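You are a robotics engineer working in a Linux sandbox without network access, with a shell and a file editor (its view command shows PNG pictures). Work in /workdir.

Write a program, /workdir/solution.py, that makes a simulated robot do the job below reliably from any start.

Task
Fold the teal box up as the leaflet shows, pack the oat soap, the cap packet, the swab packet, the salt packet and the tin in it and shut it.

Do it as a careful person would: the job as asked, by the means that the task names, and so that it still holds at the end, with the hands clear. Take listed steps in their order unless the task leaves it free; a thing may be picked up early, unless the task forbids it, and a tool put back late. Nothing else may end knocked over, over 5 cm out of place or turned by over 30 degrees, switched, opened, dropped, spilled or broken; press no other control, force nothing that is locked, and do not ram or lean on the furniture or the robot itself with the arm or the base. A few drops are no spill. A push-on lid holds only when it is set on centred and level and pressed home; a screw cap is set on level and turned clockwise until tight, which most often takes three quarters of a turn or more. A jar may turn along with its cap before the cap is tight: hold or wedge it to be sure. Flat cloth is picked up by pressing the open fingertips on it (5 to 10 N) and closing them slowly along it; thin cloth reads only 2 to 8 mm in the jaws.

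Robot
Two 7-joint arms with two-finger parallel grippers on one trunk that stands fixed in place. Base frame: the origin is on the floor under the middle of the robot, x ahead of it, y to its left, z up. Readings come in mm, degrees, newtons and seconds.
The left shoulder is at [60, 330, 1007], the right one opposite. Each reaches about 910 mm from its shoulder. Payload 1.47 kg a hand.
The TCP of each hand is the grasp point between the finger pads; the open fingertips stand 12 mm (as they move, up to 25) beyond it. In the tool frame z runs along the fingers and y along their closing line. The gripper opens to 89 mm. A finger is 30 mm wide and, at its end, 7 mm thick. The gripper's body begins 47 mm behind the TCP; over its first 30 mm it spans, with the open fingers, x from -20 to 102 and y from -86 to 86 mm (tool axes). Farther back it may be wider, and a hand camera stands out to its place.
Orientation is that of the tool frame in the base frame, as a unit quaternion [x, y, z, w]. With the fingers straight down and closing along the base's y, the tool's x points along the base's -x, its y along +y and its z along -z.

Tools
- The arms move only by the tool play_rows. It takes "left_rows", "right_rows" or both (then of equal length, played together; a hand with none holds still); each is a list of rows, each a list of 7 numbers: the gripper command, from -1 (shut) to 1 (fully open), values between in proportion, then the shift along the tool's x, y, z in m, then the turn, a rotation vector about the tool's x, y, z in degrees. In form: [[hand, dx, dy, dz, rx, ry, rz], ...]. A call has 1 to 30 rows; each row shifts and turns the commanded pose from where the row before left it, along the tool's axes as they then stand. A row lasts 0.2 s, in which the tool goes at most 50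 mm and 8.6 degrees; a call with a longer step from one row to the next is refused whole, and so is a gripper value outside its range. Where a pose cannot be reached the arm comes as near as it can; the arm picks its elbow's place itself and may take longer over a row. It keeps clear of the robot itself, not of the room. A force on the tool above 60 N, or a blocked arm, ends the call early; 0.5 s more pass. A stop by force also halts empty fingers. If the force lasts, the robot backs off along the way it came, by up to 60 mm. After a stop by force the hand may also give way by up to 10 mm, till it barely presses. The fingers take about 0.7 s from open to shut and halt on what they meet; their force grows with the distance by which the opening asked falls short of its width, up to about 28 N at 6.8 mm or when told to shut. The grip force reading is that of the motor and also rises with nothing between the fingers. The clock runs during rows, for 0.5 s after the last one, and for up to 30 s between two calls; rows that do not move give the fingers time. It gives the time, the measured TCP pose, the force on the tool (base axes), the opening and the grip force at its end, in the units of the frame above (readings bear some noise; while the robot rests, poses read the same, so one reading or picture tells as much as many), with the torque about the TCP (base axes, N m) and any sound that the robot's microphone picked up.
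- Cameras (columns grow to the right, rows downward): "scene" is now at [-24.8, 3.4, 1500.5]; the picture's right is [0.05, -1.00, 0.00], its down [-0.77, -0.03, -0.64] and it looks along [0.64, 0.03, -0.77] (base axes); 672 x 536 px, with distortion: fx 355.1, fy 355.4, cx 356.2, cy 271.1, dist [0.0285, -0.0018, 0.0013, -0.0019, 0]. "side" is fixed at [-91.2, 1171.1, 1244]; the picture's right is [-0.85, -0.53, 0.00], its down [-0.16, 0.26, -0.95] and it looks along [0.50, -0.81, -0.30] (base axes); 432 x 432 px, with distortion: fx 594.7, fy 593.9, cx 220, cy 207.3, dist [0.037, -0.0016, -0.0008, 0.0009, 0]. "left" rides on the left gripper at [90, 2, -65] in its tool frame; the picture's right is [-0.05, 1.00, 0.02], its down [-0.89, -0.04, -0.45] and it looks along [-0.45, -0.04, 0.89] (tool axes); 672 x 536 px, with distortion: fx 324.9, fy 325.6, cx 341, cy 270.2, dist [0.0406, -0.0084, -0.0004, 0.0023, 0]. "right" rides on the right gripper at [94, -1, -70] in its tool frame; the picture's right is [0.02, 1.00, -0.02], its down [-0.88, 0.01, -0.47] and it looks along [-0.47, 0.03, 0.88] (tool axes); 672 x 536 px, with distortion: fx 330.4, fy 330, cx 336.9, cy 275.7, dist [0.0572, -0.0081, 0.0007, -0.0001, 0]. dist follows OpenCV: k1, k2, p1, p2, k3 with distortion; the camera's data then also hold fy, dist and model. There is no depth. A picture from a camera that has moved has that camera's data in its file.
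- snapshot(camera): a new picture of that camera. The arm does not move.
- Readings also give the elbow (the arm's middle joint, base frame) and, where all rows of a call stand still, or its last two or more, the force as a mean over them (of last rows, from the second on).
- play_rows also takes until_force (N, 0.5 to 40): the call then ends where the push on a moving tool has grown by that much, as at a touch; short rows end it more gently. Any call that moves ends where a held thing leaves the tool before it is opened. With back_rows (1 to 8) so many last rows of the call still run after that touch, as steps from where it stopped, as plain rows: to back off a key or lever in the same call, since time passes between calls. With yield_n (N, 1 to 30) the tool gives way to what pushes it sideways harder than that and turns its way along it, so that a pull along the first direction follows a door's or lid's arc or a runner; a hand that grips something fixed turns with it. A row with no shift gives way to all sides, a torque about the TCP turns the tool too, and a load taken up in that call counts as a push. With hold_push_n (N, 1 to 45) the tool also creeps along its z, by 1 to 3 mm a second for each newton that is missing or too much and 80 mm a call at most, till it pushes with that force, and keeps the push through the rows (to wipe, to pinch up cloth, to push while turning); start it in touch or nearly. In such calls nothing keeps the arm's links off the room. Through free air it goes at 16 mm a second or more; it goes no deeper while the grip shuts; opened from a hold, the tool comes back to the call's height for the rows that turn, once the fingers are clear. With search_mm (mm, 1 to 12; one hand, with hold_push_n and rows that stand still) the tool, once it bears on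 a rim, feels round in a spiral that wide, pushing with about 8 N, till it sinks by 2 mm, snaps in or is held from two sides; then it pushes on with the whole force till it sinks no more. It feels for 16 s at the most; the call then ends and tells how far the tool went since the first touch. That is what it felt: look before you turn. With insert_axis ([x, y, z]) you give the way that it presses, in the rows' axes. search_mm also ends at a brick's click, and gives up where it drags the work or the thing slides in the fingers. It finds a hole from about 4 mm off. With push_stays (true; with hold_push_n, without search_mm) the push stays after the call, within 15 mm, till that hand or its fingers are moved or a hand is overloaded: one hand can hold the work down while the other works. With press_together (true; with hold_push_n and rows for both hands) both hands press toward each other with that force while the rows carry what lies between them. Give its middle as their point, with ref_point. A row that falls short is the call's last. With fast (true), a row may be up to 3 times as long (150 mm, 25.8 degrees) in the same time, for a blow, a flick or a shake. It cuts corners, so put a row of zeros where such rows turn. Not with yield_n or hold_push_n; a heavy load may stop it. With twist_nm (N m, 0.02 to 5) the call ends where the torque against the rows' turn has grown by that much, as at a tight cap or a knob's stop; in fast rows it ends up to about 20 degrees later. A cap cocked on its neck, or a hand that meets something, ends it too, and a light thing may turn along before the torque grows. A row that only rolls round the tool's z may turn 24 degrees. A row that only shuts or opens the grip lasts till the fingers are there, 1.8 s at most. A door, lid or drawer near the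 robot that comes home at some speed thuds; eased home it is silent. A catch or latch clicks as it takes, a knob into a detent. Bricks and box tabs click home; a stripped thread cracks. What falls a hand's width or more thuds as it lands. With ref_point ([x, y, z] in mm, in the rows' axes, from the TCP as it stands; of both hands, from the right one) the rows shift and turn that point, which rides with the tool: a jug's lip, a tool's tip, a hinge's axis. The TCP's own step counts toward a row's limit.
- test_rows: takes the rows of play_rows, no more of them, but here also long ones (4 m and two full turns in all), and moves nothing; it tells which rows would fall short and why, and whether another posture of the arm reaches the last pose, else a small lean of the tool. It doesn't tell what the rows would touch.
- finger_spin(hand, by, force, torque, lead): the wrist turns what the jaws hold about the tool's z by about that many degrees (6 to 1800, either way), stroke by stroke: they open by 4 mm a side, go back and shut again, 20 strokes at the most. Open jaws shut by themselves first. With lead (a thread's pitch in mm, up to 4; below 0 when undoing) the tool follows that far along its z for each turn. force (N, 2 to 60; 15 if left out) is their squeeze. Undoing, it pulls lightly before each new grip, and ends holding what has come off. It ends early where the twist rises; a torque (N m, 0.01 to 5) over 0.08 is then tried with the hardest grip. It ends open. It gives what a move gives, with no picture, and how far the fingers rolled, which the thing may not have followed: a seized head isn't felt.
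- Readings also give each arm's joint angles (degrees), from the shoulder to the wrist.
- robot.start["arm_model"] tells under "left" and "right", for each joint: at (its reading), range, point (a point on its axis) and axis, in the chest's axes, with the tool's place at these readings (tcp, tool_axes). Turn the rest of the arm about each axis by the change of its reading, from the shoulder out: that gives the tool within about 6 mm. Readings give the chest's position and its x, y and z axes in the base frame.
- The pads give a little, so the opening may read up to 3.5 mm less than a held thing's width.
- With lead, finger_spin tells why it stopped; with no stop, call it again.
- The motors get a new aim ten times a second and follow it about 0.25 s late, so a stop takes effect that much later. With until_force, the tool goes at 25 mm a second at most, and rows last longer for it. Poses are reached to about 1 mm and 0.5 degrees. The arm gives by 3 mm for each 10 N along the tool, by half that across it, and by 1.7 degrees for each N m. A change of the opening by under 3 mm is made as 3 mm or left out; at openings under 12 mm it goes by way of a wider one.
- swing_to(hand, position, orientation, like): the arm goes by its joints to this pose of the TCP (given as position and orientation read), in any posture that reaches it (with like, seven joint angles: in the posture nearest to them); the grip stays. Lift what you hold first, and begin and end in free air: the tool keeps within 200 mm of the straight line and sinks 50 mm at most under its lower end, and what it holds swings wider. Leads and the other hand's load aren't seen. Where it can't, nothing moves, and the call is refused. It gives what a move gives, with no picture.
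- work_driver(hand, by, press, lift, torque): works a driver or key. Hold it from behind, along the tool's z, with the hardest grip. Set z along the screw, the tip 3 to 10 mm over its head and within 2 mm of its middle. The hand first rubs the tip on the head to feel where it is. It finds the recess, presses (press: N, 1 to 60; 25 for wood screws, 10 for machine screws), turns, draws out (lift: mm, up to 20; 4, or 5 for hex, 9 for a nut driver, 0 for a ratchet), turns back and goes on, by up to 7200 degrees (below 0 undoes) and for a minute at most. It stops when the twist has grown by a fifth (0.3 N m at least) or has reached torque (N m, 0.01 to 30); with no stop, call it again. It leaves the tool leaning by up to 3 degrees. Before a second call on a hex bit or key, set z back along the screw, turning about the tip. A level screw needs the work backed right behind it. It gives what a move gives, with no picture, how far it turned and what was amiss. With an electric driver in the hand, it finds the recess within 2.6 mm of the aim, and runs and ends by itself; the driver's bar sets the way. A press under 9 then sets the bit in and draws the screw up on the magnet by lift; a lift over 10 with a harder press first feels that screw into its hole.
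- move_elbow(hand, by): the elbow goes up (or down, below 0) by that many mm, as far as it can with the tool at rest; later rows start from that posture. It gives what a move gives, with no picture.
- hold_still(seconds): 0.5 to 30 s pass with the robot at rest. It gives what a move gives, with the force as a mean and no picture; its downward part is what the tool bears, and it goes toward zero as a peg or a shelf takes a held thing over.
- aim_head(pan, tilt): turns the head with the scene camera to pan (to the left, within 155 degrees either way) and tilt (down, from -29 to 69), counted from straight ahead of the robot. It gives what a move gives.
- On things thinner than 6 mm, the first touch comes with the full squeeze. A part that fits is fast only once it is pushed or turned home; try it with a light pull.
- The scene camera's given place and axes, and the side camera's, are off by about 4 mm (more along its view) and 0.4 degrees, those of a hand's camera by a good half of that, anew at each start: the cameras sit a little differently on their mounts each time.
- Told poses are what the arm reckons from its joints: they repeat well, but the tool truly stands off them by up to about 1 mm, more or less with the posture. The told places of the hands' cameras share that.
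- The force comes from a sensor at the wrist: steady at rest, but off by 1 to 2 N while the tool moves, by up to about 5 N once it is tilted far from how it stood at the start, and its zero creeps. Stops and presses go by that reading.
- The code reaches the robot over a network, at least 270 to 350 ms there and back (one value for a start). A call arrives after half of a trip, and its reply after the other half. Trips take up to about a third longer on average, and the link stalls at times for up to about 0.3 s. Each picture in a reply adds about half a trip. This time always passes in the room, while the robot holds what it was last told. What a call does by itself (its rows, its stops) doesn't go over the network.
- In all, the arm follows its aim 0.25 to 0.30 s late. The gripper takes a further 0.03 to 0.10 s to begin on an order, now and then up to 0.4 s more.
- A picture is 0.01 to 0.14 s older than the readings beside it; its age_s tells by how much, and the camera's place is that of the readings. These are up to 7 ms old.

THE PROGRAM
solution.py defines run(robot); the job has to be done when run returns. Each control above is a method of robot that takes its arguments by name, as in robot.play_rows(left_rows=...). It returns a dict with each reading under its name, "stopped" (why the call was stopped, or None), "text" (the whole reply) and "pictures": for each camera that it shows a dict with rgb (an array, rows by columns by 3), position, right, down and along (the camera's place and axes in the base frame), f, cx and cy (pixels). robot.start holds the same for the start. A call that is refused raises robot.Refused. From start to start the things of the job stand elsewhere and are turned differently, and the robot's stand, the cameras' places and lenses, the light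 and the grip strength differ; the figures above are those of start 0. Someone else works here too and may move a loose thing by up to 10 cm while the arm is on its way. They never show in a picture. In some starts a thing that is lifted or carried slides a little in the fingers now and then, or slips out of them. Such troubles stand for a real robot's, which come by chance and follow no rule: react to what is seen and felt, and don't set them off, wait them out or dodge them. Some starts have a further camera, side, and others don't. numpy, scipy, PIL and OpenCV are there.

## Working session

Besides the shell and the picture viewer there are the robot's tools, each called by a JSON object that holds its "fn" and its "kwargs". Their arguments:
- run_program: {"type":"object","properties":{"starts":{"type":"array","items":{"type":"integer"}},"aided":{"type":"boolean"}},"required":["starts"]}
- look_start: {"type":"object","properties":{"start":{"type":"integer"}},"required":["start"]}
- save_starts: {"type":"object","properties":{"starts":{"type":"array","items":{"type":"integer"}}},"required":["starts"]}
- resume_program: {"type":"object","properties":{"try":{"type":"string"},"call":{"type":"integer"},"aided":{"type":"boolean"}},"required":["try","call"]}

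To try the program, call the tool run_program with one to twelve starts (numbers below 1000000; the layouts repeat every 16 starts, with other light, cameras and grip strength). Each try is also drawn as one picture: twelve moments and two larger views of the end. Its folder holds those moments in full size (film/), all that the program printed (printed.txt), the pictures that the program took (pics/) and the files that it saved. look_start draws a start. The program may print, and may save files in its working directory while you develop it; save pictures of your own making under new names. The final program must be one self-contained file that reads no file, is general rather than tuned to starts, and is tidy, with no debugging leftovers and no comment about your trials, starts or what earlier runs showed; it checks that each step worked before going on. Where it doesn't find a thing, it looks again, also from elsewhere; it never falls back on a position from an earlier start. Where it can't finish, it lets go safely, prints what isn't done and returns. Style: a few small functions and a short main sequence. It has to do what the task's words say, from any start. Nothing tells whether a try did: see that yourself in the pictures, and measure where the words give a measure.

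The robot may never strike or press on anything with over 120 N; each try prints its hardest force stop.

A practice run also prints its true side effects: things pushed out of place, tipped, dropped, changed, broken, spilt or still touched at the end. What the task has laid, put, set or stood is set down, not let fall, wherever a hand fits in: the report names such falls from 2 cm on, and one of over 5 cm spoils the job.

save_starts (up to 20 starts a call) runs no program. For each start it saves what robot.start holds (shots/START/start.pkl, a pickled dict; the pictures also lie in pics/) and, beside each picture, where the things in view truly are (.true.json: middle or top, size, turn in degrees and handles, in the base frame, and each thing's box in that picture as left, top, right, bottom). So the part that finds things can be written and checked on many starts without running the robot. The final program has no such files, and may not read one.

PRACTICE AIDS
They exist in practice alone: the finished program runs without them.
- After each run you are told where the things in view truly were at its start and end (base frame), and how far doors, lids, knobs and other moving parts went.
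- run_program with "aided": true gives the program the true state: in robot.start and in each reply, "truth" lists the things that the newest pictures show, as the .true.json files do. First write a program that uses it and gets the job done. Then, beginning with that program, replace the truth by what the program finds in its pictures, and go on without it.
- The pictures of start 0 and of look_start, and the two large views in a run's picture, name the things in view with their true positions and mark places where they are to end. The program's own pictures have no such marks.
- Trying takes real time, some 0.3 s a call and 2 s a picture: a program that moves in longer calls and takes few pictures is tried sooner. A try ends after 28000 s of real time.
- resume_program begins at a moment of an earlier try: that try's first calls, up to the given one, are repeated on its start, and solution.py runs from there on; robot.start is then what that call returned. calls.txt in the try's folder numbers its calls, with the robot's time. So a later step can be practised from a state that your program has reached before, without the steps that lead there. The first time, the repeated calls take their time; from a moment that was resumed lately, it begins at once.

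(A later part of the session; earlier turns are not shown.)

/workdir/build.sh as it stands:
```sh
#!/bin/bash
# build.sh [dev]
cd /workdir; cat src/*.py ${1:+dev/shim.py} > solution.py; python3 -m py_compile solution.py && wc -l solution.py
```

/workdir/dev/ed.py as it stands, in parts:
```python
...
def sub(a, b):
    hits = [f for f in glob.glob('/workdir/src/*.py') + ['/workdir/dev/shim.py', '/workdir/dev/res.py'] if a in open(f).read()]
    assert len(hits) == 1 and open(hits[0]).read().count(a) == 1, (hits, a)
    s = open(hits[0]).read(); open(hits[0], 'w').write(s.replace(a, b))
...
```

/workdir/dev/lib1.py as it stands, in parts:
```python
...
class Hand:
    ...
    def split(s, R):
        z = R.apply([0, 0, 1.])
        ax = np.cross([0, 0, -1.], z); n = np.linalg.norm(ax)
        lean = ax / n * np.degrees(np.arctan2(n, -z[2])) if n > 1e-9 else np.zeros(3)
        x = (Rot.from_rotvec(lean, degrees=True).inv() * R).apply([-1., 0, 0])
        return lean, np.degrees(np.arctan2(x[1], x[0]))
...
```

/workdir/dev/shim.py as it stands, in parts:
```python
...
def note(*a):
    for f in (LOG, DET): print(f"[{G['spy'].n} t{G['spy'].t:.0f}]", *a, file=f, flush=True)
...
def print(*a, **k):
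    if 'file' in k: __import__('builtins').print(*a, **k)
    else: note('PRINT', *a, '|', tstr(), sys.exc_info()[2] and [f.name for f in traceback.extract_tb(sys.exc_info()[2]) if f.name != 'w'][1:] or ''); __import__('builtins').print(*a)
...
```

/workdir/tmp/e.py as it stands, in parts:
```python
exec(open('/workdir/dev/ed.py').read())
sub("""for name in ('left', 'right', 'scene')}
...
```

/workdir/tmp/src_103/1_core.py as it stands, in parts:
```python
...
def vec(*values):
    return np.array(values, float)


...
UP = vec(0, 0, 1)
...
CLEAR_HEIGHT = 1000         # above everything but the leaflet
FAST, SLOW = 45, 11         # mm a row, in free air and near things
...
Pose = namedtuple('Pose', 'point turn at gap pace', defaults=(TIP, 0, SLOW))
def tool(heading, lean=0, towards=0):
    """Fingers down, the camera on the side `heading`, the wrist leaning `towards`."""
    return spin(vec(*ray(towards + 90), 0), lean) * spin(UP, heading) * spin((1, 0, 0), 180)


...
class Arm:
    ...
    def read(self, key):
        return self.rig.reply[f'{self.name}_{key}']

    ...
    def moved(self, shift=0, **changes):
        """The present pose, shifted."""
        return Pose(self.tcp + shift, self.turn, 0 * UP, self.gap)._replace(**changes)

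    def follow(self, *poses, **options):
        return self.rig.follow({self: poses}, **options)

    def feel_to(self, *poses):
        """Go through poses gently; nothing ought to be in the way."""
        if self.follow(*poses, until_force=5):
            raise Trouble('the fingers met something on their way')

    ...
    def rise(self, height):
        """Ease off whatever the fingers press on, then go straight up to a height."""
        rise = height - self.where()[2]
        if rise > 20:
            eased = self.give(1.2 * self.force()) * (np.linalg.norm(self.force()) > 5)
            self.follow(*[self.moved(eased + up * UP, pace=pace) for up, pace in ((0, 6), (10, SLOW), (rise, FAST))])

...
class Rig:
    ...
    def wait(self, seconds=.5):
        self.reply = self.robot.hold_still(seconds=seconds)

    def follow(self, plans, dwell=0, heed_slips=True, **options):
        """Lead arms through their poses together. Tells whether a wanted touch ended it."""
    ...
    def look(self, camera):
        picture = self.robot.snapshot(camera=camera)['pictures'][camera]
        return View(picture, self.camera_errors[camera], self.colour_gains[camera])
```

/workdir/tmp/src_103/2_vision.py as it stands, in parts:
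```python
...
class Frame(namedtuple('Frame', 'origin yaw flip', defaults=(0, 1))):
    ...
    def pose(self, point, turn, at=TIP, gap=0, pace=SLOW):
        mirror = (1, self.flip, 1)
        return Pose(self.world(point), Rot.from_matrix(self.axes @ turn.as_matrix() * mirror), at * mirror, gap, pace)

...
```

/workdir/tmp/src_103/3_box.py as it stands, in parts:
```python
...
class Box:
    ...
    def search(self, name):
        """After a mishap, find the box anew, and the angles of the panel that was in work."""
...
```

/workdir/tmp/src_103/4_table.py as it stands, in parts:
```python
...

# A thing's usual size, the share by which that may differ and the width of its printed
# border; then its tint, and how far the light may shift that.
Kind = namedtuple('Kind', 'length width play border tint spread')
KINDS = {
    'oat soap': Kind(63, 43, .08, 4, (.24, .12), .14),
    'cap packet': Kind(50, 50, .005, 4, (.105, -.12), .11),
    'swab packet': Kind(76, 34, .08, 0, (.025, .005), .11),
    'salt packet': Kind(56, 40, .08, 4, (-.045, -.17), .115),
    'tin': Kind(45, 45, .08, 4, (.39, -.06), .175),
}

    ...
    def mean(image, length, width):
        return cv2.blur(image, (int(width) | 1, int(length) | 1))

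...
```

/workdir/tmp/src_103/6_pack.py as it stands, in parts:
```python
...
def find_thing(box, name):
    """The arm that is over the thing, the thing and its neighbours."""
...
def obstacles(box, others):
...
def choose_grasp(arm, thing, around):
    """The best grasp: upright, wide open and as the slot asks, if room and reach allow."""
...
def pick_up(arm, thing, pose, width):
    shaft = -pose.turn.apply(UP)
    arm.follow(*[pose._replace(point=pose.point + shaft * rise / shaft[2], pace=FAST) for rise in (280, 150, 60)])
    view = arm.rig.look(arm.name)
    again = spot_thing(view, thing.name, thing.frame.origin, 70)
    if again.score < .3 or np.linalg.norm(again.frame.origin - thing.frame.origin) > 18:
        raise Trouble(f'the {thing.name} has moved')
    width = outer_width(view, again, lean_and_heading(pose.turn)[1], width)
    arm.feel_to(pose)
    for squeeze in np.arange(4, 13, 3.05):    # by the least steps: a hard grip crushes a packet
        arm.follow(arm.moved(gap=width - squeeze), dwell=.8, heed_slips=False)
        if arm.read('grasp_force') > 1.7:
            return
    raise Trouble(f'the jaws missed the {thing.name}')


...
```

{"fn": "resume_program", "kwargs": {"try": "103_start5013", "call": 489, "aided": true}}

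```text
start 5013: the program ran to its end; ended at 1145 s after 55 calls; force stops 0; side effects: guest soap broken; guest soap is still touched; picture: runs/109_start5013/film.png
truly, at the start (base frame, mm): teal box middle [491.0, 7.0, 750.0], turned -21.0 degrees; oat soap middle [637.0, -168.0, 759.0], turned 4.0 degrees; teal box inside top [491.0, 8.0, 751.0], turned -21.0 degrees; cap packet middle [588.0, -345.0, 758.0], turned 9.0 degrees; swab packet middle [476.0, -343.0, 759.0], turned 18.0 degrees; salt packet middle [478.0, 422.0, 759.0], turned 35.0 degrees; tin middle [700.0, 376.0, 758.0], turned 157.0 degrees; teal box inner wall middle [428.0, -154.0, 750.0], turned to -0.0 degrees (shut 90.0, open 0.0); teal box wall top middle [439.0, -127.0, 750.0], turned to -0.0 degrees (shut 90.0, open 0.0); teal box front wall middle [449.0, -100.0, 750.0], turned to -0.0 degrees (shut 90.0, open 0.0); teal box right front ear middle [552.0, -139.0, 750.0], turned to -0.0 degrees (shut 90.0, open 0.0); teal box left front ear middle [347.0, -59.0, 750.0], turned to -0.0 degrees (shut 90.0, open 0.0); teal box left back ear middle [429.0, 153.0, 750.0], turned to 0.0 degrees (shut 90.0, open 0.0); teal box back wall middle [532.0, 113.0, 750.0], turned to -0.0 degrees (shut 90.0, open 0.0); teal box left side middle [388.0, 47.0, 750.0], turned to -0.0 degrees (shut 90.0, open 0.0); teal box left lid wing middle [479.0, 257.0, 750.0], turned to 0.0 degrees (shut 90.0, open 0.0)
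truly, at the end (base frame, mm): teal box middle [409.0, -126.0, 750.0], turned -8.0 degrees; oat soap middle [645.0, -168.0, 759.0], turned 3.0 degrees; teal box inside top [409.0, -125.0, 751.0], turned -8.0 degrees; cap packet middle [513.0, -469.0, 758.0], turned 9.0 degrees; swab packet middle [385.0, -444.0, 759.0], turned 18.0 degrees; salt packet middle [443.0, 466.0, 759.0], turned 36.0 degrees; tin middle [700.0, 376.0, 758.0], turned 157.0 degrees; teal box right side middle [492.0, -137.0, 777.0], turned to 89.8 degrees (shut 90.0, open 0.0); teal box right front ear middle [452.0, -219.0, 777.0], turned to 87.5 degrees (shut 90.0, open 0.0); teal box right back ear middle [474.0, -50.0, 777.0], turned to 91.5 degrees (shut 90.0, open 0.0); teal box front wall middle [395.0, -231.0, 770.0], turned to 46.2 degrees (shut 90.0, open 0.0); teal box inner wall middle [395.0, -229.0, 809.0], turned to 66.0 degrees (shut 90.0, open 0.0); teal box wall top middle [393.0, -250.0, 791.0], turned to 32.5 degrees (shut 90.0, open 0.0); teal box back wall middle [424.0, -16.0, 763.0], turned to 28.7 degrees (shut 90.0, open 0.0); teal box right lid wing middle [513.0, 71.0, 827.0], turned to 97.5 degrees (shut 90.0, open 0.0); leaflet middle [855.0, 32.0, 882.0], turned -100.0 degrees
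truly, parts that move: teal box inner wall turns from 90 (shut) to 0 (open) degrees: -0 at the start, -0 to 66 on the way, 66 at the end; teal box wall top turns from 90 (shut) to 0 (open) degrees: -0 at the start, -0 to 32.5 on the way, 32.5 at the end; teal box front wall turns from 90 (shut) to 0 (open) degrees: -0 at the start, -0 to 46.2 on the way, 46.2 at the end; teal box right front ear turns from 90 (shut) to 0 (open) degrees: -0 at the start, -0 to 87.5 on the way, 87.5 at the end; teal box left front ear turns from 90 (shut) to 0 (open) degrees: -0 at the start, -0 to -0 on the way, -0 at the end; teal box left back ear turns from 90 (shut) to 0 (open) degrees: 0 at the start, 0 to 0 on the way, 0 at the end; teal box back wall turns from 90 (shut) to 0 (open) degrees: -0 at the start, -0 to 28.7 on the way, 28.7 at the end; teal box left side turns from 90 (shut) to 0 (open) degrees: -0 at the start, -0 to -0 on the way, -0 at the end
```

```bash
cd /workdir && cut -c1-330 runs/109_start5013/log.txt
```

```text
[532 t1078] free moving 87.3->88.8/0.1N(2.0s) 61.3->61.5/0.0N(1.7s) 61.5/0.1N 61.5/0.0N 61.5/0.0N | still 87.3->87.6/0.1N(2.4s) 61.3->61.5/0.0N(1.7s) 61.5/0.1N 61.5/0.1N
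[542 t1094] free moving 72.0->71.7/0.1N(2.1s) 46.0->45.6/0.0N(1.7s) 45.6/0.0N 45.6/0.1N 45.6/0.1N | still 72.0->71.7/0.2N(2.4s) 46.0->45.6/0.1N(1.3s) 45.6/0.1N 45.6/0.0N
[552 t1109] free moving 55.0->54.3/0.1N(2.1s) 29.0->28.8/0.0N(1.1s) 28.8/0.1N 28.8/0.0N 28.8/0.0N | still 55.0->54.3/0.1N(2.3s) 29.0->28.8/0.2N(1.2s) 28.8/0.1N 28.8/0.0N
[560 t1122] moving 61.3->62.7/4.1N(1.8s) 62.7/4.3N 62.7/4.4N 62.7/4.0N 61.3->62.7/4.3N(2.0s)
[565 t1130] moving 59.0->60.9/5.3N(1.6s) 60.9/6.3N 60.9/5.9N
[570 t1137] moving 57.2->58.8/12.7N(1.1s) 59.1/6.2N 59.1/6.5N
[573 t1142]   !! ['go'] heard: crack
[575 t1144] moving 55.4->57.9/6.6N(1.7s)CRACK 57.6/8.0N 57.6/8.1N
[576 t1144] END fS=90 fFE=88 fBE=92 FW=46 WT=32 IW=66 BW=29 fW=98
```

```bash
cd /workdir && cat > tmp/c.py <<'E'
rig.right.rise(CLEAR_HEIGHT)
def go(g, dwell=.8, up=0):
    t0 = G['spy'].t
    arm.follow(arm.moved(up * UP, gap=g), dwell=dwell, heed_slips=False)
    return f"{arm.read('finger_gap') - g:.1f}/{arm.read('grasp_force'):.0f}N({G['spy'].t - t0:.1f}s)" + 'CRACK' * ('crack' in rig.reply['text'])
def hold():
    rig.wait(.5); return f"{arm.read('grasp_force'):.0f}N"
for name in 'tin', 'cap packet':
    box.site.places[name] = vec(*{'tin': (700, 376), 'cap packet': (513, -469)}[name], box.site.table.origin[2])
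    arm, thing, others = find_thing(box, name)
    g = choose_grasp(arm, thing, obstacles(box, others)); pose = g.pose
    arm.follow(*[pose._replace(point=pose.point + rise * UP, pace=FAST) for rise in (280, 150, 60)]); arm.feel_to(pose)
    go(g.width - 4); w = arm.read('finger_gap'); note(name, w)
    for s in np.arange(.3, 3.4, .3):
        go(w + 20); a = go(w - s), hold()
        go(w + 20, up=1); b = go(w - s, 0, -1), hold(), hold()
        go(w + 20, up=1); c = go(w - s, .8, -1), hold()
        note(f'{s:.1f}', 'still', *a, '| moving', *b, '| mov+dwell', *c)
    go(w + 20); arm.rise(CLEAR_HEIGHT)
E
python3 dev/res.py 104_start5013 521 tmp/c.py
```

```text
1517 solution.py
```

{"fn": "resume_program", "kwargs": {"try": "103_start5013", "call": 489, "aided": true}}

```text
start 5013: the program ran to its end; ended at 1505 s after 245 calls; force stops 0; side effects: none; picture: runs/110_start5013/film.png
truly, at the start (base frame, mm): teal box middle [491.0, 7.0, 750.0], turned -21.0 degrees; oat soap middle [637.0, -168.0, 759.0], turned 4.0 degrees; teal box inside top [491.0, 8.0, 751.0], turned -21.0 degrees; cap packet middle [588.0, -345.0, 758.0], turned 9.0 degrees; swab packet middle [476.0, -343.0, 759.0], turned 18.0 degrees; salt packet middle [478.0, 422.0, 759.0], turned 35.0 degrees; tin middle [700.0, 376.0, 758.0], turned 157.0 degrees; teal box inner wall middle [428.0, -154.0, 750.0], turned to -0.0 degrees (shut 90.0, open 0.0); teal box wall top middle [439.0, -127.0, 750.0], turned to -0.0 degrees (shut 90.0, open 0.0); teal box front wall middle [449.0, -100.0, 750.0], turned to -0.0 degrees (shut 90.0, open 0.0); teal box right front ear middle [552.0, -139.0, 750.0], turned to -0.0 degrees (shut 90.0, open 0.0); teal box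 left front ear middle [347.0, -59.0, 750.0], turned to -0.0 degrees (shut 90.0, open 0.0); teal box left back ear middle [429.0, 153.0, 750.0], turned to 0.0 degrees (shut 90.0, open 0.0); teal box back wall middle [532.0, 113.0, 750.0], turned to -0.0 degrees (shut 90.0, open 0.0); teal box left side middle [388.0, 47.0, 750.0], turned to -0.0 degrees (shut 90.0, open 0.0); teal box left lid wing middle [479.0, 257.0, 750.0], turned to 0.0 degrees (shut 90.0, open 0.0)
truly, at the end (base frame, mm): teal box middle [409.0, -126.0, 750.0], turned -8.0 degrees; oat soap middle [637.0, -168.0, 759.0], turned 4.0 degrees; teal box inside top [409.0, -125.0, 751.0], turned -8.0 degrees; cap packet middle [514.0, -470.0, 758.0], turned 9.0 degrees; swab packet middle [385.0, -444.0, 759.0], turned 18.0 degrees; salt packet middle [443.0, 466.0, 759.0], turned 36.0 degrees; tin middle [700.0, 376.0, 758.0], turned 156.0 degrees; teal box wall top middle [393.0, -250.0, 791.0], turned to 32.5 degrees (shut 90.0, open 0.0); teal box inner wall middle [395.0, -229.0, 809.0], turned to 66.0 degrees (shut 90.0, open 0.0); teal box right front ear middle [452.0, -219.0, 777.0], turned to 87.5 degrees (shut 90.0, open 0.0); teal box front wall middle [395.0, -231.0, 770.0], turned to 46.2 degrees (shut 90.0, open 0.0); teal box left front ear middle [345.0, -201.0, 776.0], turned to 94.0 degrees (shut 90.0, open 0.0); teal box right side middle [492.0, -137.0, 777.0], turned to 89.8 degrees (shut 90.0, open 0.0)
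truly, parts that move: teal box inner wall turns from 90 (shut) to 0 (open) degrees: -0 at the start, -0 to 66 on the way, 66 at the end; teal box wall top turns from 90 (shut) to 0 (open) degrees: -0 at the start, -0 to 32.5 on the way, 32.5 at the end; teal box front wall turns from 90 (shut) to 0 (open) degrees: -0 at the start, -0 to 46.2 on the way, 46.2 at the end; teal box right front ear turns from 90 (shut) to 0 (open) degrees: -0 at the start, -0 to 87.5 on the way, 87.5 at the end; teal box left front ear turns from 90 (shut) to 0 (open) degrees: -0 at the start, -0 to 94 on the way, 94 at the end; teal box left back ear turns from 90 (shut) to 0 (open) degrees: 0 at the start, 0 to 0 on the way, 0 at the end; teal box back wall turns from 90 (shut) to 0 (open) degrees: -0 at the start, -0 to 28.7 on the way, 28.7 at the end; teal box left side turns from 90 (shut) to 0 (open) degrees: -0 at the start, -0 to 91.2 on the way, 91.2 at the end
```

```bash
cd /workdir && cut -c1-230 runs/110_start5013/log.txt
```

```text
[529 t1076] found tin 0.94 [ 1.2  0.8 -9.6] [215.  542.1  -0.8] -3
[532 t1088] tin 45.6
[542 t1105] 0.3 still 0.3/0N(2.1s) 0N | moving 0.3/0N(1.1s) 0N 0N | mov+dwell 0.3/0N(2.0s) 0N
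[552 t1123] 0.6 still 0.6/2N(2.3s) 2N | moving 0.6/1N(1.6s) 0N 0N | mov+dwell 0.6/2N(1.9s) 2N
[562 t1140] 0.9 still 0.9/2N(2.3s) 2N | moving 0.9/3N(1.1s) 3N 3N | mov+dwell 0.9/2N(2.0s) 3N
[572 t1157] 1.2 still 1.2/2N(2.1s) 2N | moving 9.6/0N(1.7s) 3N 4N | mov+dwell 1.2/3N(1.9s) 4N
[582 t1174] 1.5 still 1.5/27N(2.2s) 28N | moving 1.5/27N(1.6s) 27N 27N | mov+dwell 1.5/27N(1.9s) 28N
[592 t1192] 1.8 still 1.8/18N(2.7s) 17N | moving 1.8/17N(1.7s) 18N 18N | mov+dwell 1.8/17N(1.9s) 18N
[602 t1209] 2.1 still 2.1/18N(2.3s) 18N | moving 2.1/18N(1.1s) 18N 18N | mov+dwell 2.1/18N(1.9s) 18N
[612 t1226] 2.4 still 2.4/17N(2.3s) 18N | moving 2.4/18N(1.6s) 18N 18N | mov+dwell 2.4/18N(2.0s) 17N
[622 t1243] 2.7 still 2.7/18N(2.4s) 18N | moving 2.7/18N(1.1s) 18N 18N | mov+dwell 2.7/18N(2.0s) 18N
[632 t1260] 3.0 still 3.0/18N(2.3s) 18N | moving 3.0/18N(1.2s) 18N 18N | mov+dwell 3.0/18N(1.9s) 17N
[642 t1278] 3.3 still 3.3/18N(2.5s) 18N | moving 3.3/17N(1.7s) 18N 18N | mov+dwell 3.3/18N(1.9s) 19N
[650 t1295] found cap packet 0.96 [ 1.   0.2 -9.6] [ 165.6 -322.6   -0.8] -72
[653 t1306] cap packet 49.5
[663 t1324] 0.3 still 0.9/2N(2.2s) 2N | moving 0.9/1N(1.7s) 0N 0N | mov+dwell 0.9/2N(2.1s) 2N
[673 t1341] 0.6 still 1.2/2N(2.1s) 3N | moving 1.2/3N(1.7s) 3N 3N | mov+dwell 1.2/2N(1.9s) 2N
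[683 t1359] 0.9 still 0.9/4N(2.4s) 4N | moving 1.5/4N(1.6s) 3N 3N | mov+dwell 1.5/4N(1.9s) 3N
[693 t1377] 1.2 still 1.2/6N(2.4s) 6N | moving 1.2/6N(1.7s) 6N 6N | mov+dwell 1.2/6N(2.0s) 5N
[703 t1394] 1.5 still 1.5/7N(2.3s) 7N | moving 1.5/8N(1.1s) 7N 7N | mov+dwell 1.5/7N(1.9s) 7N
[713 t1411] 1.8 still 1.8/7N(2.5s) 8N | moving 1.8/7N(1.1s) 7N 7N | mov+dwell 1.8/6N(1.9s) 6N
[723 t1428] 2.1 still 2.1/7N(2.2s) 8N | moving 2.1/8N(1.7s) 8N 8N | mov+dwell 2.1/7N(2.0s) 7N
[733 t1445] 2.4 still 2.4/10N(2.1s) 11N | moving 2.4/11N(1.7s) 10N 10N | mov+dwell 2.4/10N(1.9s) 10N
[743 t1463] 2.7 still 2.7/10N(2.4s) 10N | moving 2.7/10N(1.6s) 10N 10N | mov+dwell 2.7/10N(2.1s) 10N
[753 t1481] 3.0 still 3.0/12N(2.3s) 12N | moving 3.0/12N(1.7s) 13N 13N | mov+dwell 3.0/12N(2.0s) 13N
[763 t1499] 3.3 still 3.3/14N(2.2s) 13N | moving 3.3/13N(1.7s) 13N 14N | mov+dwell 3.3/13N(2.1s) 13N
[766 t1504] END fS=90 fFE=88 fBE=92 FW=46 WT=32 IW=66 nS=91 nFE=94
```

```bash
cd /workdir && cat > tmp/g.py <<'E'
arm = rig.right
def go(g, dwell=.8, up=0):
    t0 = G['spy'].t
    arm.follow(arm.moved(up * UP, gap=g), dwell=dwell, heed_slips=False)
    return f"{g:.1f}->{arm.read('finger_gap')}/{arm.read('grasp_force')}N({G['spy'].t - t0:.1f}s)" + 'CRACK' * ('crack' in rig.reply['text'])
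def hold():
    rig.wait(.5); return f"{arm.read('finger_gap')}/{arm.read('grasp_force')}N" + 'CRACK' * ('crack' in rig.reply['text'])
def other(off):
    go(89); arm.follow(arm.moved(40 * UP)); rig.look('right'); c = vec(*T['oat soap']['centre']); z = arm.tcp[2]
    arm.follow(Pose(vec(c[0], c[1] + off, z), tool(T['oat soap']['yaw']), 0 * UP, 66)); arm.follow(arm.moved(-37 * UP))
E
cat tmp/g.py > tmp/c.py; cat >> tmp/c.py <<'E'
note('still no dwell', go(61.3, 0), hold(), hold(), go(61.3, 0), go(61.3, .8))
other(4)
note('still dwell', go(40.3), hold())
E
python3 dev/res.py 104_start5013 521 tmp/c.py
```

```text
1517 solution.py
```

{"fn": "resume_program", "kwargs": {"try": "103_start5013", "call": 489, "aided": true}}

```text
start 5013: the program ran to its end; ended at 1084 s after 14 calls; force stops 0; side effects: guest soap broken; guest soap is still touched; picture: runs/111_start5013/film.png
truly, at the start (base frame, mm): teal box middle [491.0, 7.0, 750.0], turned -21.0 degrees; oat soap middle [637.0, -168.0, 759.0], turned 4.0 degrees; teal box inside top [491.0, 8.0, 751.0], turned -21.0 degrees; cap packet middle [588.0, -345.0, 758.0], turned 9.0 degrees; swab packet middle [476.0, -343.0, 759.0], turned 18.0 degrees; salt packet middle [478.0, 422.0, 759.0], turned 35.0 degrees; tin middle [700.0, 376.0, 758.0], turned 157.0 degrees; teal box inner wall middle [428.0, -154.0, 750.0], turned to -0.0 degrees (shut 90.0, open 0.0); teal box wall top middle [439.0, -127.0, 750.0], turned to -0.0 degrees (shut 90.0, open 0.0); teal box front wall middle [449.0, -100.0, 750.0], turned to -0.0 degrees (shut 90.0, open 0.0); teal box right front ear middle [552.0, -139.0, 750.0], turned to -0.0 degrees (shut 90.0, open 0.0); teal box left front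 ear middle [347.0, -59.0, 750.0], turned to -0.0 degrees (shut 90.0, open 0.0); teal box left back ear middle [429.0, 153.0, 750.0], turned to 0.0 degrees (shut 90.0, open 0.0); teal box back wall middle [532.0, 113.0, 750.0], turned to -0.0 degrees (shut 90.0, open 0.0); teal box left side middle [388.0, 47.0, 750.0], turned to -0.0 degrees (shut 90.0, open 0.0); teal box left lid wing middle [479.0, 257.0, 750.0], turned to 0.0 degrees (shut 90.0, open 0.0)
truly, at the end (base frame, mm): teal box middle [409.0, -126.0, 750.0], turned -8.0 degrees; oat soap middle [640.0, -164.0, 759.0], turned 3.0 degrees; teal box inside top [409.0, -125.0, 751.0], turned -8.0 degrees; cap packet middle [513.0, -469.0, 758.0], turned 9.0 degrees; swab packet middle [385.0, -444.0, 759.0], turned 18.0 degrees; salt packet middle [443.0, 466.0, 759.0], turned 36.0 degrees; tin middle [700.0, 376.0, 758.0], turned 157.0 degrees; teal box right side middle [492.0, -137.0, 777.0], turned to 89.8 degrees (shut 90.0, open 0.0); teal box right front ear middle [452.0, -219.0, 777.0], turned to 87.5 degrees (shut 90.0, open 0.0); teal box right back ear middle [474.0, -50.0, 777.0], turned to 91.5 degrees (shut 90.0, open 0.0); teal box front wall middle [395.0, -231.0, 770.0], turned to 46.2 degrees (shut 90.0, open 0.0); teal box inner wall middle [395.0, -229.0, 809.0], turned to 66.0 degrees (shut 90.0, open 0.0); teal box wall top middle [393.0, -250.0, 791.0], turned to 32.5 degrees (shut 90.0, open 0.0); teal box back wall middle [424.0, -16.0, 763.0], turned to 28.7 degrees (shut 90.0, open 0.0); teal box right lid wing middle [513.0, 71.0, 827.0], turned to 97.5 degrees (shut 90.0, open 0.0); leaflet middle [855.0, 32.0, 882.0], turned -100.0 degrees
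truly, parts that move: teal box inner wall turns from 90 (shut) to 0 (open) degrees: -0 at the start, -0 to 66 on the way, 66 at the end; teal box wall top turns from 90 (shut) to 0 (open) degrees: -0 at the start, -0 to 32.5 on the way, 32.5 at the end; teal box front wall turns from 90 (shut) to 0 (open) degrees: -0 at the start, -0 to 46.2 on the way, 46.2 at the end; teal box right front ear turns from 90 (shut) to 0 (open) degrees: -0 at the start, -0 to 87.5 on the way, 87.5 at the end; teal box left front ear turns from 90 (shut) to 0 (open) degrees: -0 at the start, -0 to -0 on the way, -0 at the end; teal box left back ear turns from 90 (shut) to 0 (open) degrees: 0 at the start, 0 to 0 on the way, 0 at the end; teal box back wall turns from 90 (shut) to 0 (open) degrees: -0 at the start, -0 to 28.7 on the way, 28.7 at the end; teal box left side turns from 90 (shut) to 0 (open) degrees: -0 at the start, -0 to -0 on the way, -0 at the end
```

```bash
cd /workdir && cut -c1-330 runs/111_start5013/log.txt
```

```text
[523 t1064]   !! ['go'] heard: crack stopped in row 1 (right hand): the held thing left the tool; the commanded pose is now the measured one
[527 t1070] still no dwell 61.3->60.9/0.1N(2.4s)CRACK 61.2/0.1N 61.2/0.1N 61.3->61.2/0.1N(1.1s) 61.3->61.2/0.1N(1.9s)
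[534 t1083] still dwell 40.3->42.3/5.0N(2.3s) 42.3/5.3N
[535 t1083] END fS=90 fFE=88 fBE=92 FW=46 WT=32 IW=66 BW=29 fW=98
```

```bash
cd /workdir && cat tmp/g.py > tmp/c.py; cat >> tmp/c.py <<'E'
note('moving up .5', go(61.3, 0, .5), hold(), hold(), go(61.3, 0), go(61.3, .8))
other(4)
note('still dwell', go(41.6), hold())
go(66); note('still dwell', go(41.0), hold())
go(66); note('still dwell', go(40.4), hold())
E
python3 dev/res.py 104_start5013 521 tmp/c.py
```

```text
1517 solution.py
```

{"fn": "resume_program", "kwargs": {"try": "103_start5013", "call": 489, "aided": true}}

```text
start 5013: the program ran to its end; ended at 1095 s after 20 calls; force stops 0; side effects: guest soap broken; the hand isn't clear of guest soap; picture: runs/112_start5013/film.png
truly, at the start (base frame, mm): teal box middle [491.0, 7.0, 750.0], turned -21.0 degrees; oat soap middle [637.0, -168.0, 759.0], turned 4.0 degrees; teal box inside top [491.0, 8.0, 751.0], turned -21.0 degrees; cap packet middle [588.0, -345.0, 758.0], turned 9.0 degrees; swab packet middle [476.0, -343.0, 759.0], turned 18.0 degrees; salt packet middle [478.0, 422.0, 759.0], turned 35.0 degrees; tin middle [700.0, 376.0, 758.0], turned 157.0 degrees; teal box inner wall middle [428.0, -154.0, 750.0], turned to -0.0 degrees (shut 90.0, open 0.0); teal box wall top middle [439.0, -127.0, 750.0], turned to -0.0 degrees (shut 90.0, open 0.0); teal box front wall middle [449.0, -100.0, 750.0], turned to -0.0 degrees (shut 90.0, open 0.0); teal box right front ear middle [552.0, -139.0, 750.0], turned to -0.0 degrees (shut 90.0, open 0.0); teal box left front ear middle [347.0, -59.0, 750.0], turned to -0.0 degrees (shut 90.0, open 0.0); teal box left back ear middle [429.0, 153.0, 750.0], turned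 to 0.0 degrees (shut 90.0, open 0.0); teal box back wall middle [532.0, 113.0, 750.0], turned to -0.0 degrees (shut 90.0, open 0.0); teal box left side middle [388.0, 47.0, 750.0], turned to -0.0 degrees (shut 90.0, open 0.0); teal box left lid wing middle [479.0, 257.0, 750.0], turned to 0.0 degrees (shut 90.0, open 0.0)
truly, at the end (base frame, mm): teal box middle [409.0, -126.0, 750.0], turned -8.0 degrees; oat soap middle [641.0, -164.0, 759.0], turned 3.0 degrees; teal box inside top [409.0, -125.0, 751.0], turned -8.0 degrees; cap packet middle [513.0, -469.0, 758.0], turned 9.0 degrees; swab packet middle [385.0, -444.0, 759.0], turned 18.0 degrees; salt packet middle [443.0, 466.0, 759.0], turned 36.0 degrees; tin middle [700.0, 376.0, 758.0], turned 157.0 degrees; teal box right side middle [492.0, -137.0, 777.0], turned to 89.8 degrees (shut 90.0, open 0.0); teal box right front ear middle [452.0, -219.0, 777.0], turned to 87.5 degrees (shut 90.0, open 0.0); teal box right back ear middle [474.0, -50.0, 777.0], turned to 91.5 degrees (shut 90.0, open 0.0); teal box front wall middle [395.0, -231.0, 770.0], turned to 46.2 degrees (shut 90.0, open 0.0); teal box inner wall middle [395.0, -229.0, 809.0], turned to 66.0 degrees (shut 90.0, open 0.0); teal box wall top middle [393.0, -250.0, 791.0], turned to 32.5 degrees (shut 90.0, open 0.0); teal box back wall middle [424.0, -16.0, 763.0], turned to 28.7 degrees (shut 90.0, open 0.0); teal box right lid wing middle [513.0, 71.0, 827.0], turned to 97.5 degrees (shut 90.0, open 0.0); leaflet middle [855.0, 32.0, 882.0], turned -100.0 degrees
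truly, parts that move: teal box inner wall turns from 90 (shut) to 0 (open) degrees: -0 at the start, -0 to 66 on the way, 66 at the end; teal box wall top turns from 90 (shut) to 0 (open) degrees: -0 at the start, -0 to 32.5 on the way, 32.5 at the end; teal box front wall turns from 90 (shut) to 0 (open) degrees: -0 at the start, -0 to 46.2 on the way, 46.2 at the end; teal box right front ear turns from 90 (shut) to 0 (open) degrees: -0 at the start, -0 to 87.5 on the way, 87.5 at the end; teal box left front ear turns from 90 (shut) to 0 (open) degrees: -0 at the start, -0 to -0 on the way, -0 at the end; teal box left back ear turns from 90 (shut) to 0 (open) degrees: 0 at the start, 0 to 0 on the way, 0 at the end; teal box back wall turns from 90 (shut) to 0 (open) degrees: -0 at the start, -0 to 28.7 on the way, 28.7 at the end; teal box left side turns from 90 (shut) to 0 (open) degrees: -0 at the start, -0 to -0 on the way, -0 at the end
```

```bash
cd /workdir && cut -c1-330 runs/112_start5013/log.txt
```

```text
[523 t1064]   !! ['go'] heard: crack stopped in row 1 (right hand): the held thing left the tool; the commanded pose is now the measured one
[527 t1069] moving up .5 61.3->57.3/0.1N(2.3s)CRACK 62.1/0.1N 62.1/0.1N 61.3->62.1/0.1N(1.1s) 61.3->62.1/0.0N(1.9s)
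[533 t1082]   !! ['go'] stopped in row 5 (right hand): the held thing left the tool; the commanded pose is now the measured one
[534 t1083] still dwell 41.6->41.7/0.1N(2.1s) 41.7/0.0N
[537 t1089] still dwell 41.0->41.7/0.2N(2.2s) 41.7/0.1N
[540 t1095] still dwell 40.4->40.5/0.0N(2.1s) 40.5/0.0N
[541 t1095] END fS=90 fFE=88 fBE=92 FW=46 WT=32 IW=66 BW=29 fW=98
```

```bash
cd /workdir; python3 - <<'E'
import glob,re,numpy as np,collections
D=collections.defaultdict(list)
for f in sorted(glob.glob('/workdir/runs/*/log.txt')):
    run=f.split('/')[-2]
    if int(run[:3])<90: continue
    seen=set()
    for l in open(f):
        m=re.search(r"grip (.*) est (\S+) asked (\S+) gap (\S+) N (\S+) \('s', (\S+)\)",l)
        if m:
            est,ask,gap,N,s=map(float,m.groups()[1:]); key=(m[1],round(est/12))
            first=(m[1],round(ask+s)) not in seen; seen.add((m[1],round(ask+s)))
            if first: D[m[1]].append((ask+s-est,s,gap-ask,ask+s-gap,N,est-ask,run))
for k,v in D.items():
    a=np.array([x[:6] for x in v])
    print(k,len(a),'true-est mean %.1f sd %.1f min %.1f max %.1f'%(a[:,0].mean(),a[:,0].std(),a[:,0].min(),a[:,0].max()),'second squeezes',(a[:,5]>5).sum())
    print('  low diff',[(x[1],round(x[2],1),x[4]) for x in sorted(v,key=lambda x:x[2])[:7]])
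    print('  high dent',[(x[1],round(x[3],1),x[4]) for x in sorted(v,key=lambda x:-x[3])[:7]])
E
```

```text
cap packet 48 true-est mean 0.2 sd 1.0 min -0.1 max 5.0 second squeezes 0
  low diff [(3.9, 2.7, 8.1), (3.9, 2.7, 6.5), (3.9, 3.0, 8.5), (3.9, 3.0, 7.9), (3.9, 3.0, 10.6), (3.9, 3.1, 10.7), (3.9, 3.1, 9.7)]
  high dent [(3.9, 1.2, 8.1), (3.9, 1.2, 6.5), (3.9, 0.9, 8.5), (3.9, 0.9, 7.9), (3.9, 0.9, 10.6), (4.2, 0.9, 9.8), (3.9, 0.8, 10.7)]
tin 48 true-est mean 2.5 sd 1.1 min 0.5 max 5.0 second squeezes 0
  low diff [(3.4, 2.6, 17.6), (3.2, 2.6, 3.1), (2.8, 2.7, 18.4), (4.2, 2.7, 17.6), (2.8, 2.8, 5.0), (2.9, 2.9, 18.2), (3.0, 3.0, 17.5)]
  high dent [(4.2, 1.5, 17.6), (5.4, 1.1, 18.5), (7.0, 1.0, 18.0), (5.0, 1.0, 20.7), (5.0, 1.0, 20.6), (3.4, 0.8, 17.6), (5.0, 0.8, 18.4)]
oat soap 46 true-est mean -0.0 sd 1.2 min -2.0 max 2.9 second squeezes 1
  low diff [(2.0, 1.3, 3.0), (2.0, 1.3, 3.3), (3.2, 1.5, 3.1), (3.6, 1.7, 6.8), (2.0, 1.8, 3.4), (6.8, 1.8, 6.6), (3.0, 2.1, 5.9)]
  high dent [(6.8, 5.0, 6.6), (6.9, 2.8, 12.9), (3.6, 1.9, 6.8), (6.0, 1.8, 9.7), (3.2, 1.7, 3.1), (5.1, 1.6, 10.1), (3.9, 1.4, 5.1)]
salt packet 46 true-est mean 2.0 sd 1.5 min -0.3 max 5.8 second squeezes 0
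  low diff [(3.2, 2.3, 7.5), (3.5, 2.8, 5.4), (3.8, 3.0, 6.3), (2.7, 3.0, 5.7), (4.0, 3.1, 10.8), (3.2, 3.1, 10.3), (3.5, 3.2, 8.3)]
  high dent [(6.0, 1.8, 17.6), (6.0, 1.6, 11.8), (6.0, 1.6, 10.9), (6.0, 1.3, 11.5), (7.8, 1.2, 15.0), (6.7, 1.1, 14.3), (4.6, 1.0, 7.4)]
swab packet 52 true-est mean -0.2 sd 0.6 min -1.2 max 2.0 second squeezes 0
  low diff [(3.4, 2.0, 4.2), (3.4, 2.1, 8.4), (4.2, 2.2, 8.0), (3.4, 2.3, 6.2), (3.4, 2.4, 4.1), (3.1, 2.6, 6.6), (2.8, 2.8, 7.1)]
  high dent [(4.2, 2.0, 8.0), (6.0, 1.5, 13.8), (3.4, 1.4, 4.2), (3.4, 1.3, 8.4), (4.1, 1.1, 8.2), (3.4, 1.1, 6.2), (4.1, 1.0, 8.4)]
```

```bash
cd /workdir && cat dev/ed.py && python3 - <<'E'
exec(open('/workdir/dev/ed.py').read())
sub("""# A thing's usual size, the share by which that may differ and the width of its printed
# border; then its tint, and how far the light may shift that.
Kind = namedtuple('Kind', 'length width play border tint spread')
KINDS = {
    'oat soap': Kind(63, 43, .08, 4, (.24, .12), .14),
    'cap packet': Kind(50, 50, .005, 4, (.105, -.12), .11),
    'swab packet': Kind(76, 34, .08, 0, (.025, .005), .11),
    'salt packet': Kind(56, 40, .08, 4, (-.045, -.17), .115),
    'tin': Kind(45, 45, .08, 4, (.39, -.06), .175),
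}""","""# A thing's usual size, the share by which that may differ, the width of its printed border and
# how far under its size the jaws aim; then its tint, and how far the light may shift that.
Kind = namedtuple('Kind', 'length width play border squeeze tint spread')
KINDS = {
    'oat soap': Kind(63, 43, .08, 4, 5.2, (.24, .12), .14),
    'cap packet': Kind(50, 50, .005, 4, 4.2, (.105, -.12), .11),
    'swab packet': Kind(76, 34, .08, 0, 4.3, (.025, .005), .11),
    'salt packet': Kind(56, 40, .08, 4, 4, (-.045, -.17), .115),
    'tin': Kind(45, 45, .08, 4, 4, (.39, -.06), .175),
}""")
sub("""    for squeeze in np.arange(4, 13, 3.05):    # by the least steps: a hard grip crushes a packet
""","""    for squeeze in KINDS[thing.name].squeeze + 3.05 * np.arange(3):    # by the least steps: cartons crush
""")
E
cat tmp/g.py > tmp/c.py; cat >> tmp/c.py <<'E'
note('still', go(60.1), hold(), hold())
other(4)
note('still dwell', go(39.3), hold())
E
python3 dev/res.py 104_start5013 521 tmp/c.py; grep -n "PRINT\|=====\|measure" runs/104_start5016/log.txt | cut -c1-170 | sed -n 6,40p
```

```text
import glob
def sub(a, b):
    hits = [f for f in glob.glob('/workdir/src/*.py') + ['/workdir/dev/shim.py', '/workdir/dev/res.py'] if a in open(f).read()]
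    assert len(hits) == 1 and open(hits[0]).read().count(a) == 1, (hits, a)
    s = open(hits[0]).read(); open(hits[0], 'w').write(s.replace(a, b))
def cut(a, z, b):
    f, = [f for f in glob.glob('/workdir/src/*.py') if a in open(f).read()]
    s = open(f).read(); i = s.index(a); j = s.index(z, i); open(f, 'w').write(s[:i] + b + s[j:])
1517 solution.py
15:[75 t167] ===== clear_away tin
17:[81 t178] ===== look_over box
19:[88 t188] ===== fold_up near side
22:[126 t268] measure near side 1.5 | 
23:[126 t268] PRINT A step went wrong: the near side sprang back too far. |  ['fold_up', 'check']
25:[142 t296] measure near side 0.0 | 
30:[193 t390] measure near side 1.5 | 
31:[193 t390] PRINT A step went wrong: the near side sprang back too far. |  ['fold_up', 'check']
33:[209 t418] measure near side 0.0 | 
38:[259 t508] measure near side 90.0 | nS=88 nFE=-16 nBE=-16
39:[259 t508] ===== draw_near near side
42:[285 t558] ===== fold_up far side
45:[324 t638] measure far side 87.0 | fS=87 fFE=-12 fBE=-12 nS=88 nFE=-16 nBE=-16
46:[324 t638] ===== fold_in near front ear
47:[334 t668] measure near side 88.5 | fS=87 fFE=-12 fBE=-12 nS=88 nFE=92 nBE=-16
48:[334 t668] measure near front ear 91.5 | fS=87 fFE=-12 fBE=-12 nS=88 nFE=92 nBE=-16
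49:[334 t668] ===== fold_in far front ear
50:[343 t690] measure far side 88.5 | fS=87 fFE=89 fBE=-12 nS=88 nFE=92 nBE=-16
51:[343 t690] measure far front ear 93.0 | fS=87 fFE=89 fBE=-12 nS=88 nFE=92 nBE=-16
52:[343 t690] ===== fold_in near back ear
54:[362 t735] measure near side 79.5 | fS=87 fFE=89 nS=79 nFE=92 nBE=88
55:[362 t735] measure near back ear 87.0 | fS=87 fFE=89 nS=79 nFE=92 nBE=88
56:[362 t735] ===== fold_in far back ear
57:[371 t758] measure far side 73.5 | fS=74 fFE=89 fBE=90 nS=79 nFE=92 nBE=88
58:[371 t758] measure far back ear 87.0 | fS=74 fFE=89 fBE=90 nS=79 nFE=92 nBE=88
59:[371 t758] ===== square_up far side
60:[379 t772] measure far side 85.5 | fS=88 fFE=89 fBE=90 nS=79 nFE=92 nBE=88
61:[379 t772] ===== square_up near side
62:[387 t786] measure near side 91.5 | fS=88 fFE=89 fBE=90 nS=89 nFE=92 nBE=88
63:[387 t786] ===== wedge_up inner wall
65:[421 t857] measure front wall 48.0 | fS=88 fFE=89 fBE=90 FW=48 WT=3 IW=23 nS=89 nFE=92 nBE=88
66:[421 t857] ===== crease wall top
67:[434 t888] measure front wall 55.5 | fS=88 fFE=89 fBE=90 FW=52 WT=54 IW=22 nS=89 nFE=92 nBE=88
68:[434 t888] ===== roll_over inner wall
70:[446 t920] measure front wall 91.5 | fS=89 fBE=90 FW=90 WT=88 IW=92 nS=89 nFE=90 nBE=88
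```

{"fn": "resume_program", "kwargs": {"try": "103_start5013", "call": 489, "aided": true}}

```text
start 5013: the program ran to its end; ended at 1082 s after 12 calls; force stops 0; side effects: guest soap is still touched; picture: runs/113_start5013/film.png
truly, at the start (base frame, mm): teal box middle [491.0, 7.0, 750.0], turned -21.0 degrees; oat soap middle [637.0, -168.0, 759.0], turned 4.0 degrees; teal box inside top [491.0, 8.0, 751.0], turned -21.0 degrees; cap packet middle [588.0, -345.0, 758.0], turned 9.0 degrees; swab packet middle [476.0, -343.0, 759.0], turned 18.0 degrees; salt packet middle [478.0, 422.0, 759.0], turned 35.0 degrees; tin middle [700.0, 376.0, 758.0], turned 157.0 degrees; teal box inner wall middle [428.0, -154.0, 750.0], turned to -0.0 degrees (shut 90.0, open 0.0); teal box wall top middle [439.0, -127.0, 750.0], turned to -0.0 degrees (shut 90.0, open 0.0); teal box front wall middle [449.0, -100.0, 750.0], turned to -0.0 degrees (shut 90.0, open 0.0); teal box right front ear middle [552.0, -139.0, 750.0], turned to -0.0 degrees (shut 90.0, open 0.0); teal box left front ear middle [347.0, -59.0, 750.0], turned to -0.0 degrees (shut 90.0, open 0.0); teal box left back ear middle [429.0, 153.0, 750.0], turned to 0.0 degrees (shut 90.0, open 0.0); teal box back wall middle [532.0, 113.0, 750.0], turned to -0.0 degrees (shut 90.0, open 0.0); teal box left side middle [388.0, 47.0, 750.0], turned to -0.0 degrees (shut 90.0, open 0.0); teal box left lid wing middle [479.0, 257.0, 750.0], turned to 0.0 degrees (shut 90.0, open 0.0)
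truly, at the end (base frame, mm): teal box middle [409.0, -126.0, 750.0], turned -8.0 degrees; oat soap middle [641.0, -163.0, 759.0], turned 3.0 degrees; teal box inside top [409.0, -125.0, 751.0], turned -8.0 degrees; cap packet middle [513.0, -469.0, 758.0], turned 9.0 degrees; swab packet middle [385.0, -444.0, 759.0], turned 18.0 degrees; salt packet middle [443.0, 466.0, 759.0], turned 36.0 degrees; tin middle [700.0, 376.0, 758.0], turned 157.0 degrees; teal box right side middle [492.0, -137.0, 777.0], turned to 89.8 degrees (shut 90.0, open 0.0); teal box right front ear middle [452.0, -219.0, 777.0], turned to 87.5 degrees (shut 90.0, open 0.0); teal box right back ear middle [474.0, -50.0, 777.0], turned to 91.5 degrees (shut 90.0, open 0.0); teal box front wall middle [395.0, -231.0, 770.0], turned to 46.2 degrees (shut 90.0, open 0.0); teal box inner wall middle [395.0, -229.0, 809.0], turned to 66.0 degrees (shut 90.0, open 0.0); teal box back wall middle [424.0, -16.0, 763.0], turned to 28.7 degrees (shut 90.0, open 0.0); teal box wall top middle [393.0, -250.0, 791.0], turned to 32.5 degrees (shut 90.0, open 0.0); teal box right lid wing middle [513.0, 71.0, 827.0], turned to 97.5 degrees (shut 90.0, open 0.0); leaflet middle [855.0, 32.0, 882.0], turned -100.0 degrees
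truly, parts that move: teal box inner wall turns from 90 (shut) to 0 (open) degrees: -0 at the start, -0 to 66 on the way, 66 at the end; teal box wall top turns from 90 (shut) to 0 (open) degrees: -0 at the start, -0 to 32.5 on the way, 32.5 at the end; teal box front wall turns from 90 (shut) to 0 (open) degrees: -0 at the start, -0 to 46.2 on the way, 46.2 at the end; teal box right front ear turns from 90 (shut) to 0 (open) degrees: -0 at the start, -0 to 87.5 on the way, 87.5 at the end; teal box left front ear turns from 90 (shut) to 0 (open) degrees: -0 at the start, -0 to -0 on the way, -0 at the end; teal box left back ear turns from 90 (shut) to 0 (open) degrees: 0 at the start, 0 to 0 on the way, 0 at the end; teal box back wall turns from 90 (shut) to 0 (open) degrees: -0 at the start, -0 to 28.7 on the way, 28.7 at the end; teal box left side turns from 90 (shut) to 0 (open) degrees: -0 at the start, -0 to -0 on the way, -0 at the end
```

```bash
cd /workdir && cut -c1-330 runs/113_start5013/log.txt
```

```text
[525 t1066] still 60.1->62.4/6.6N(2.5s) 62.4/6.2N 62.4/6.4N
[532 t1081] still dwell 39.3->42.0/7.1N(2.3s) 42.0/8.0N
[533 t1081] END fS=90 fFE=88 fBE=92 FW=46 WT=32 IW=66 BW=29 fW=98
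```

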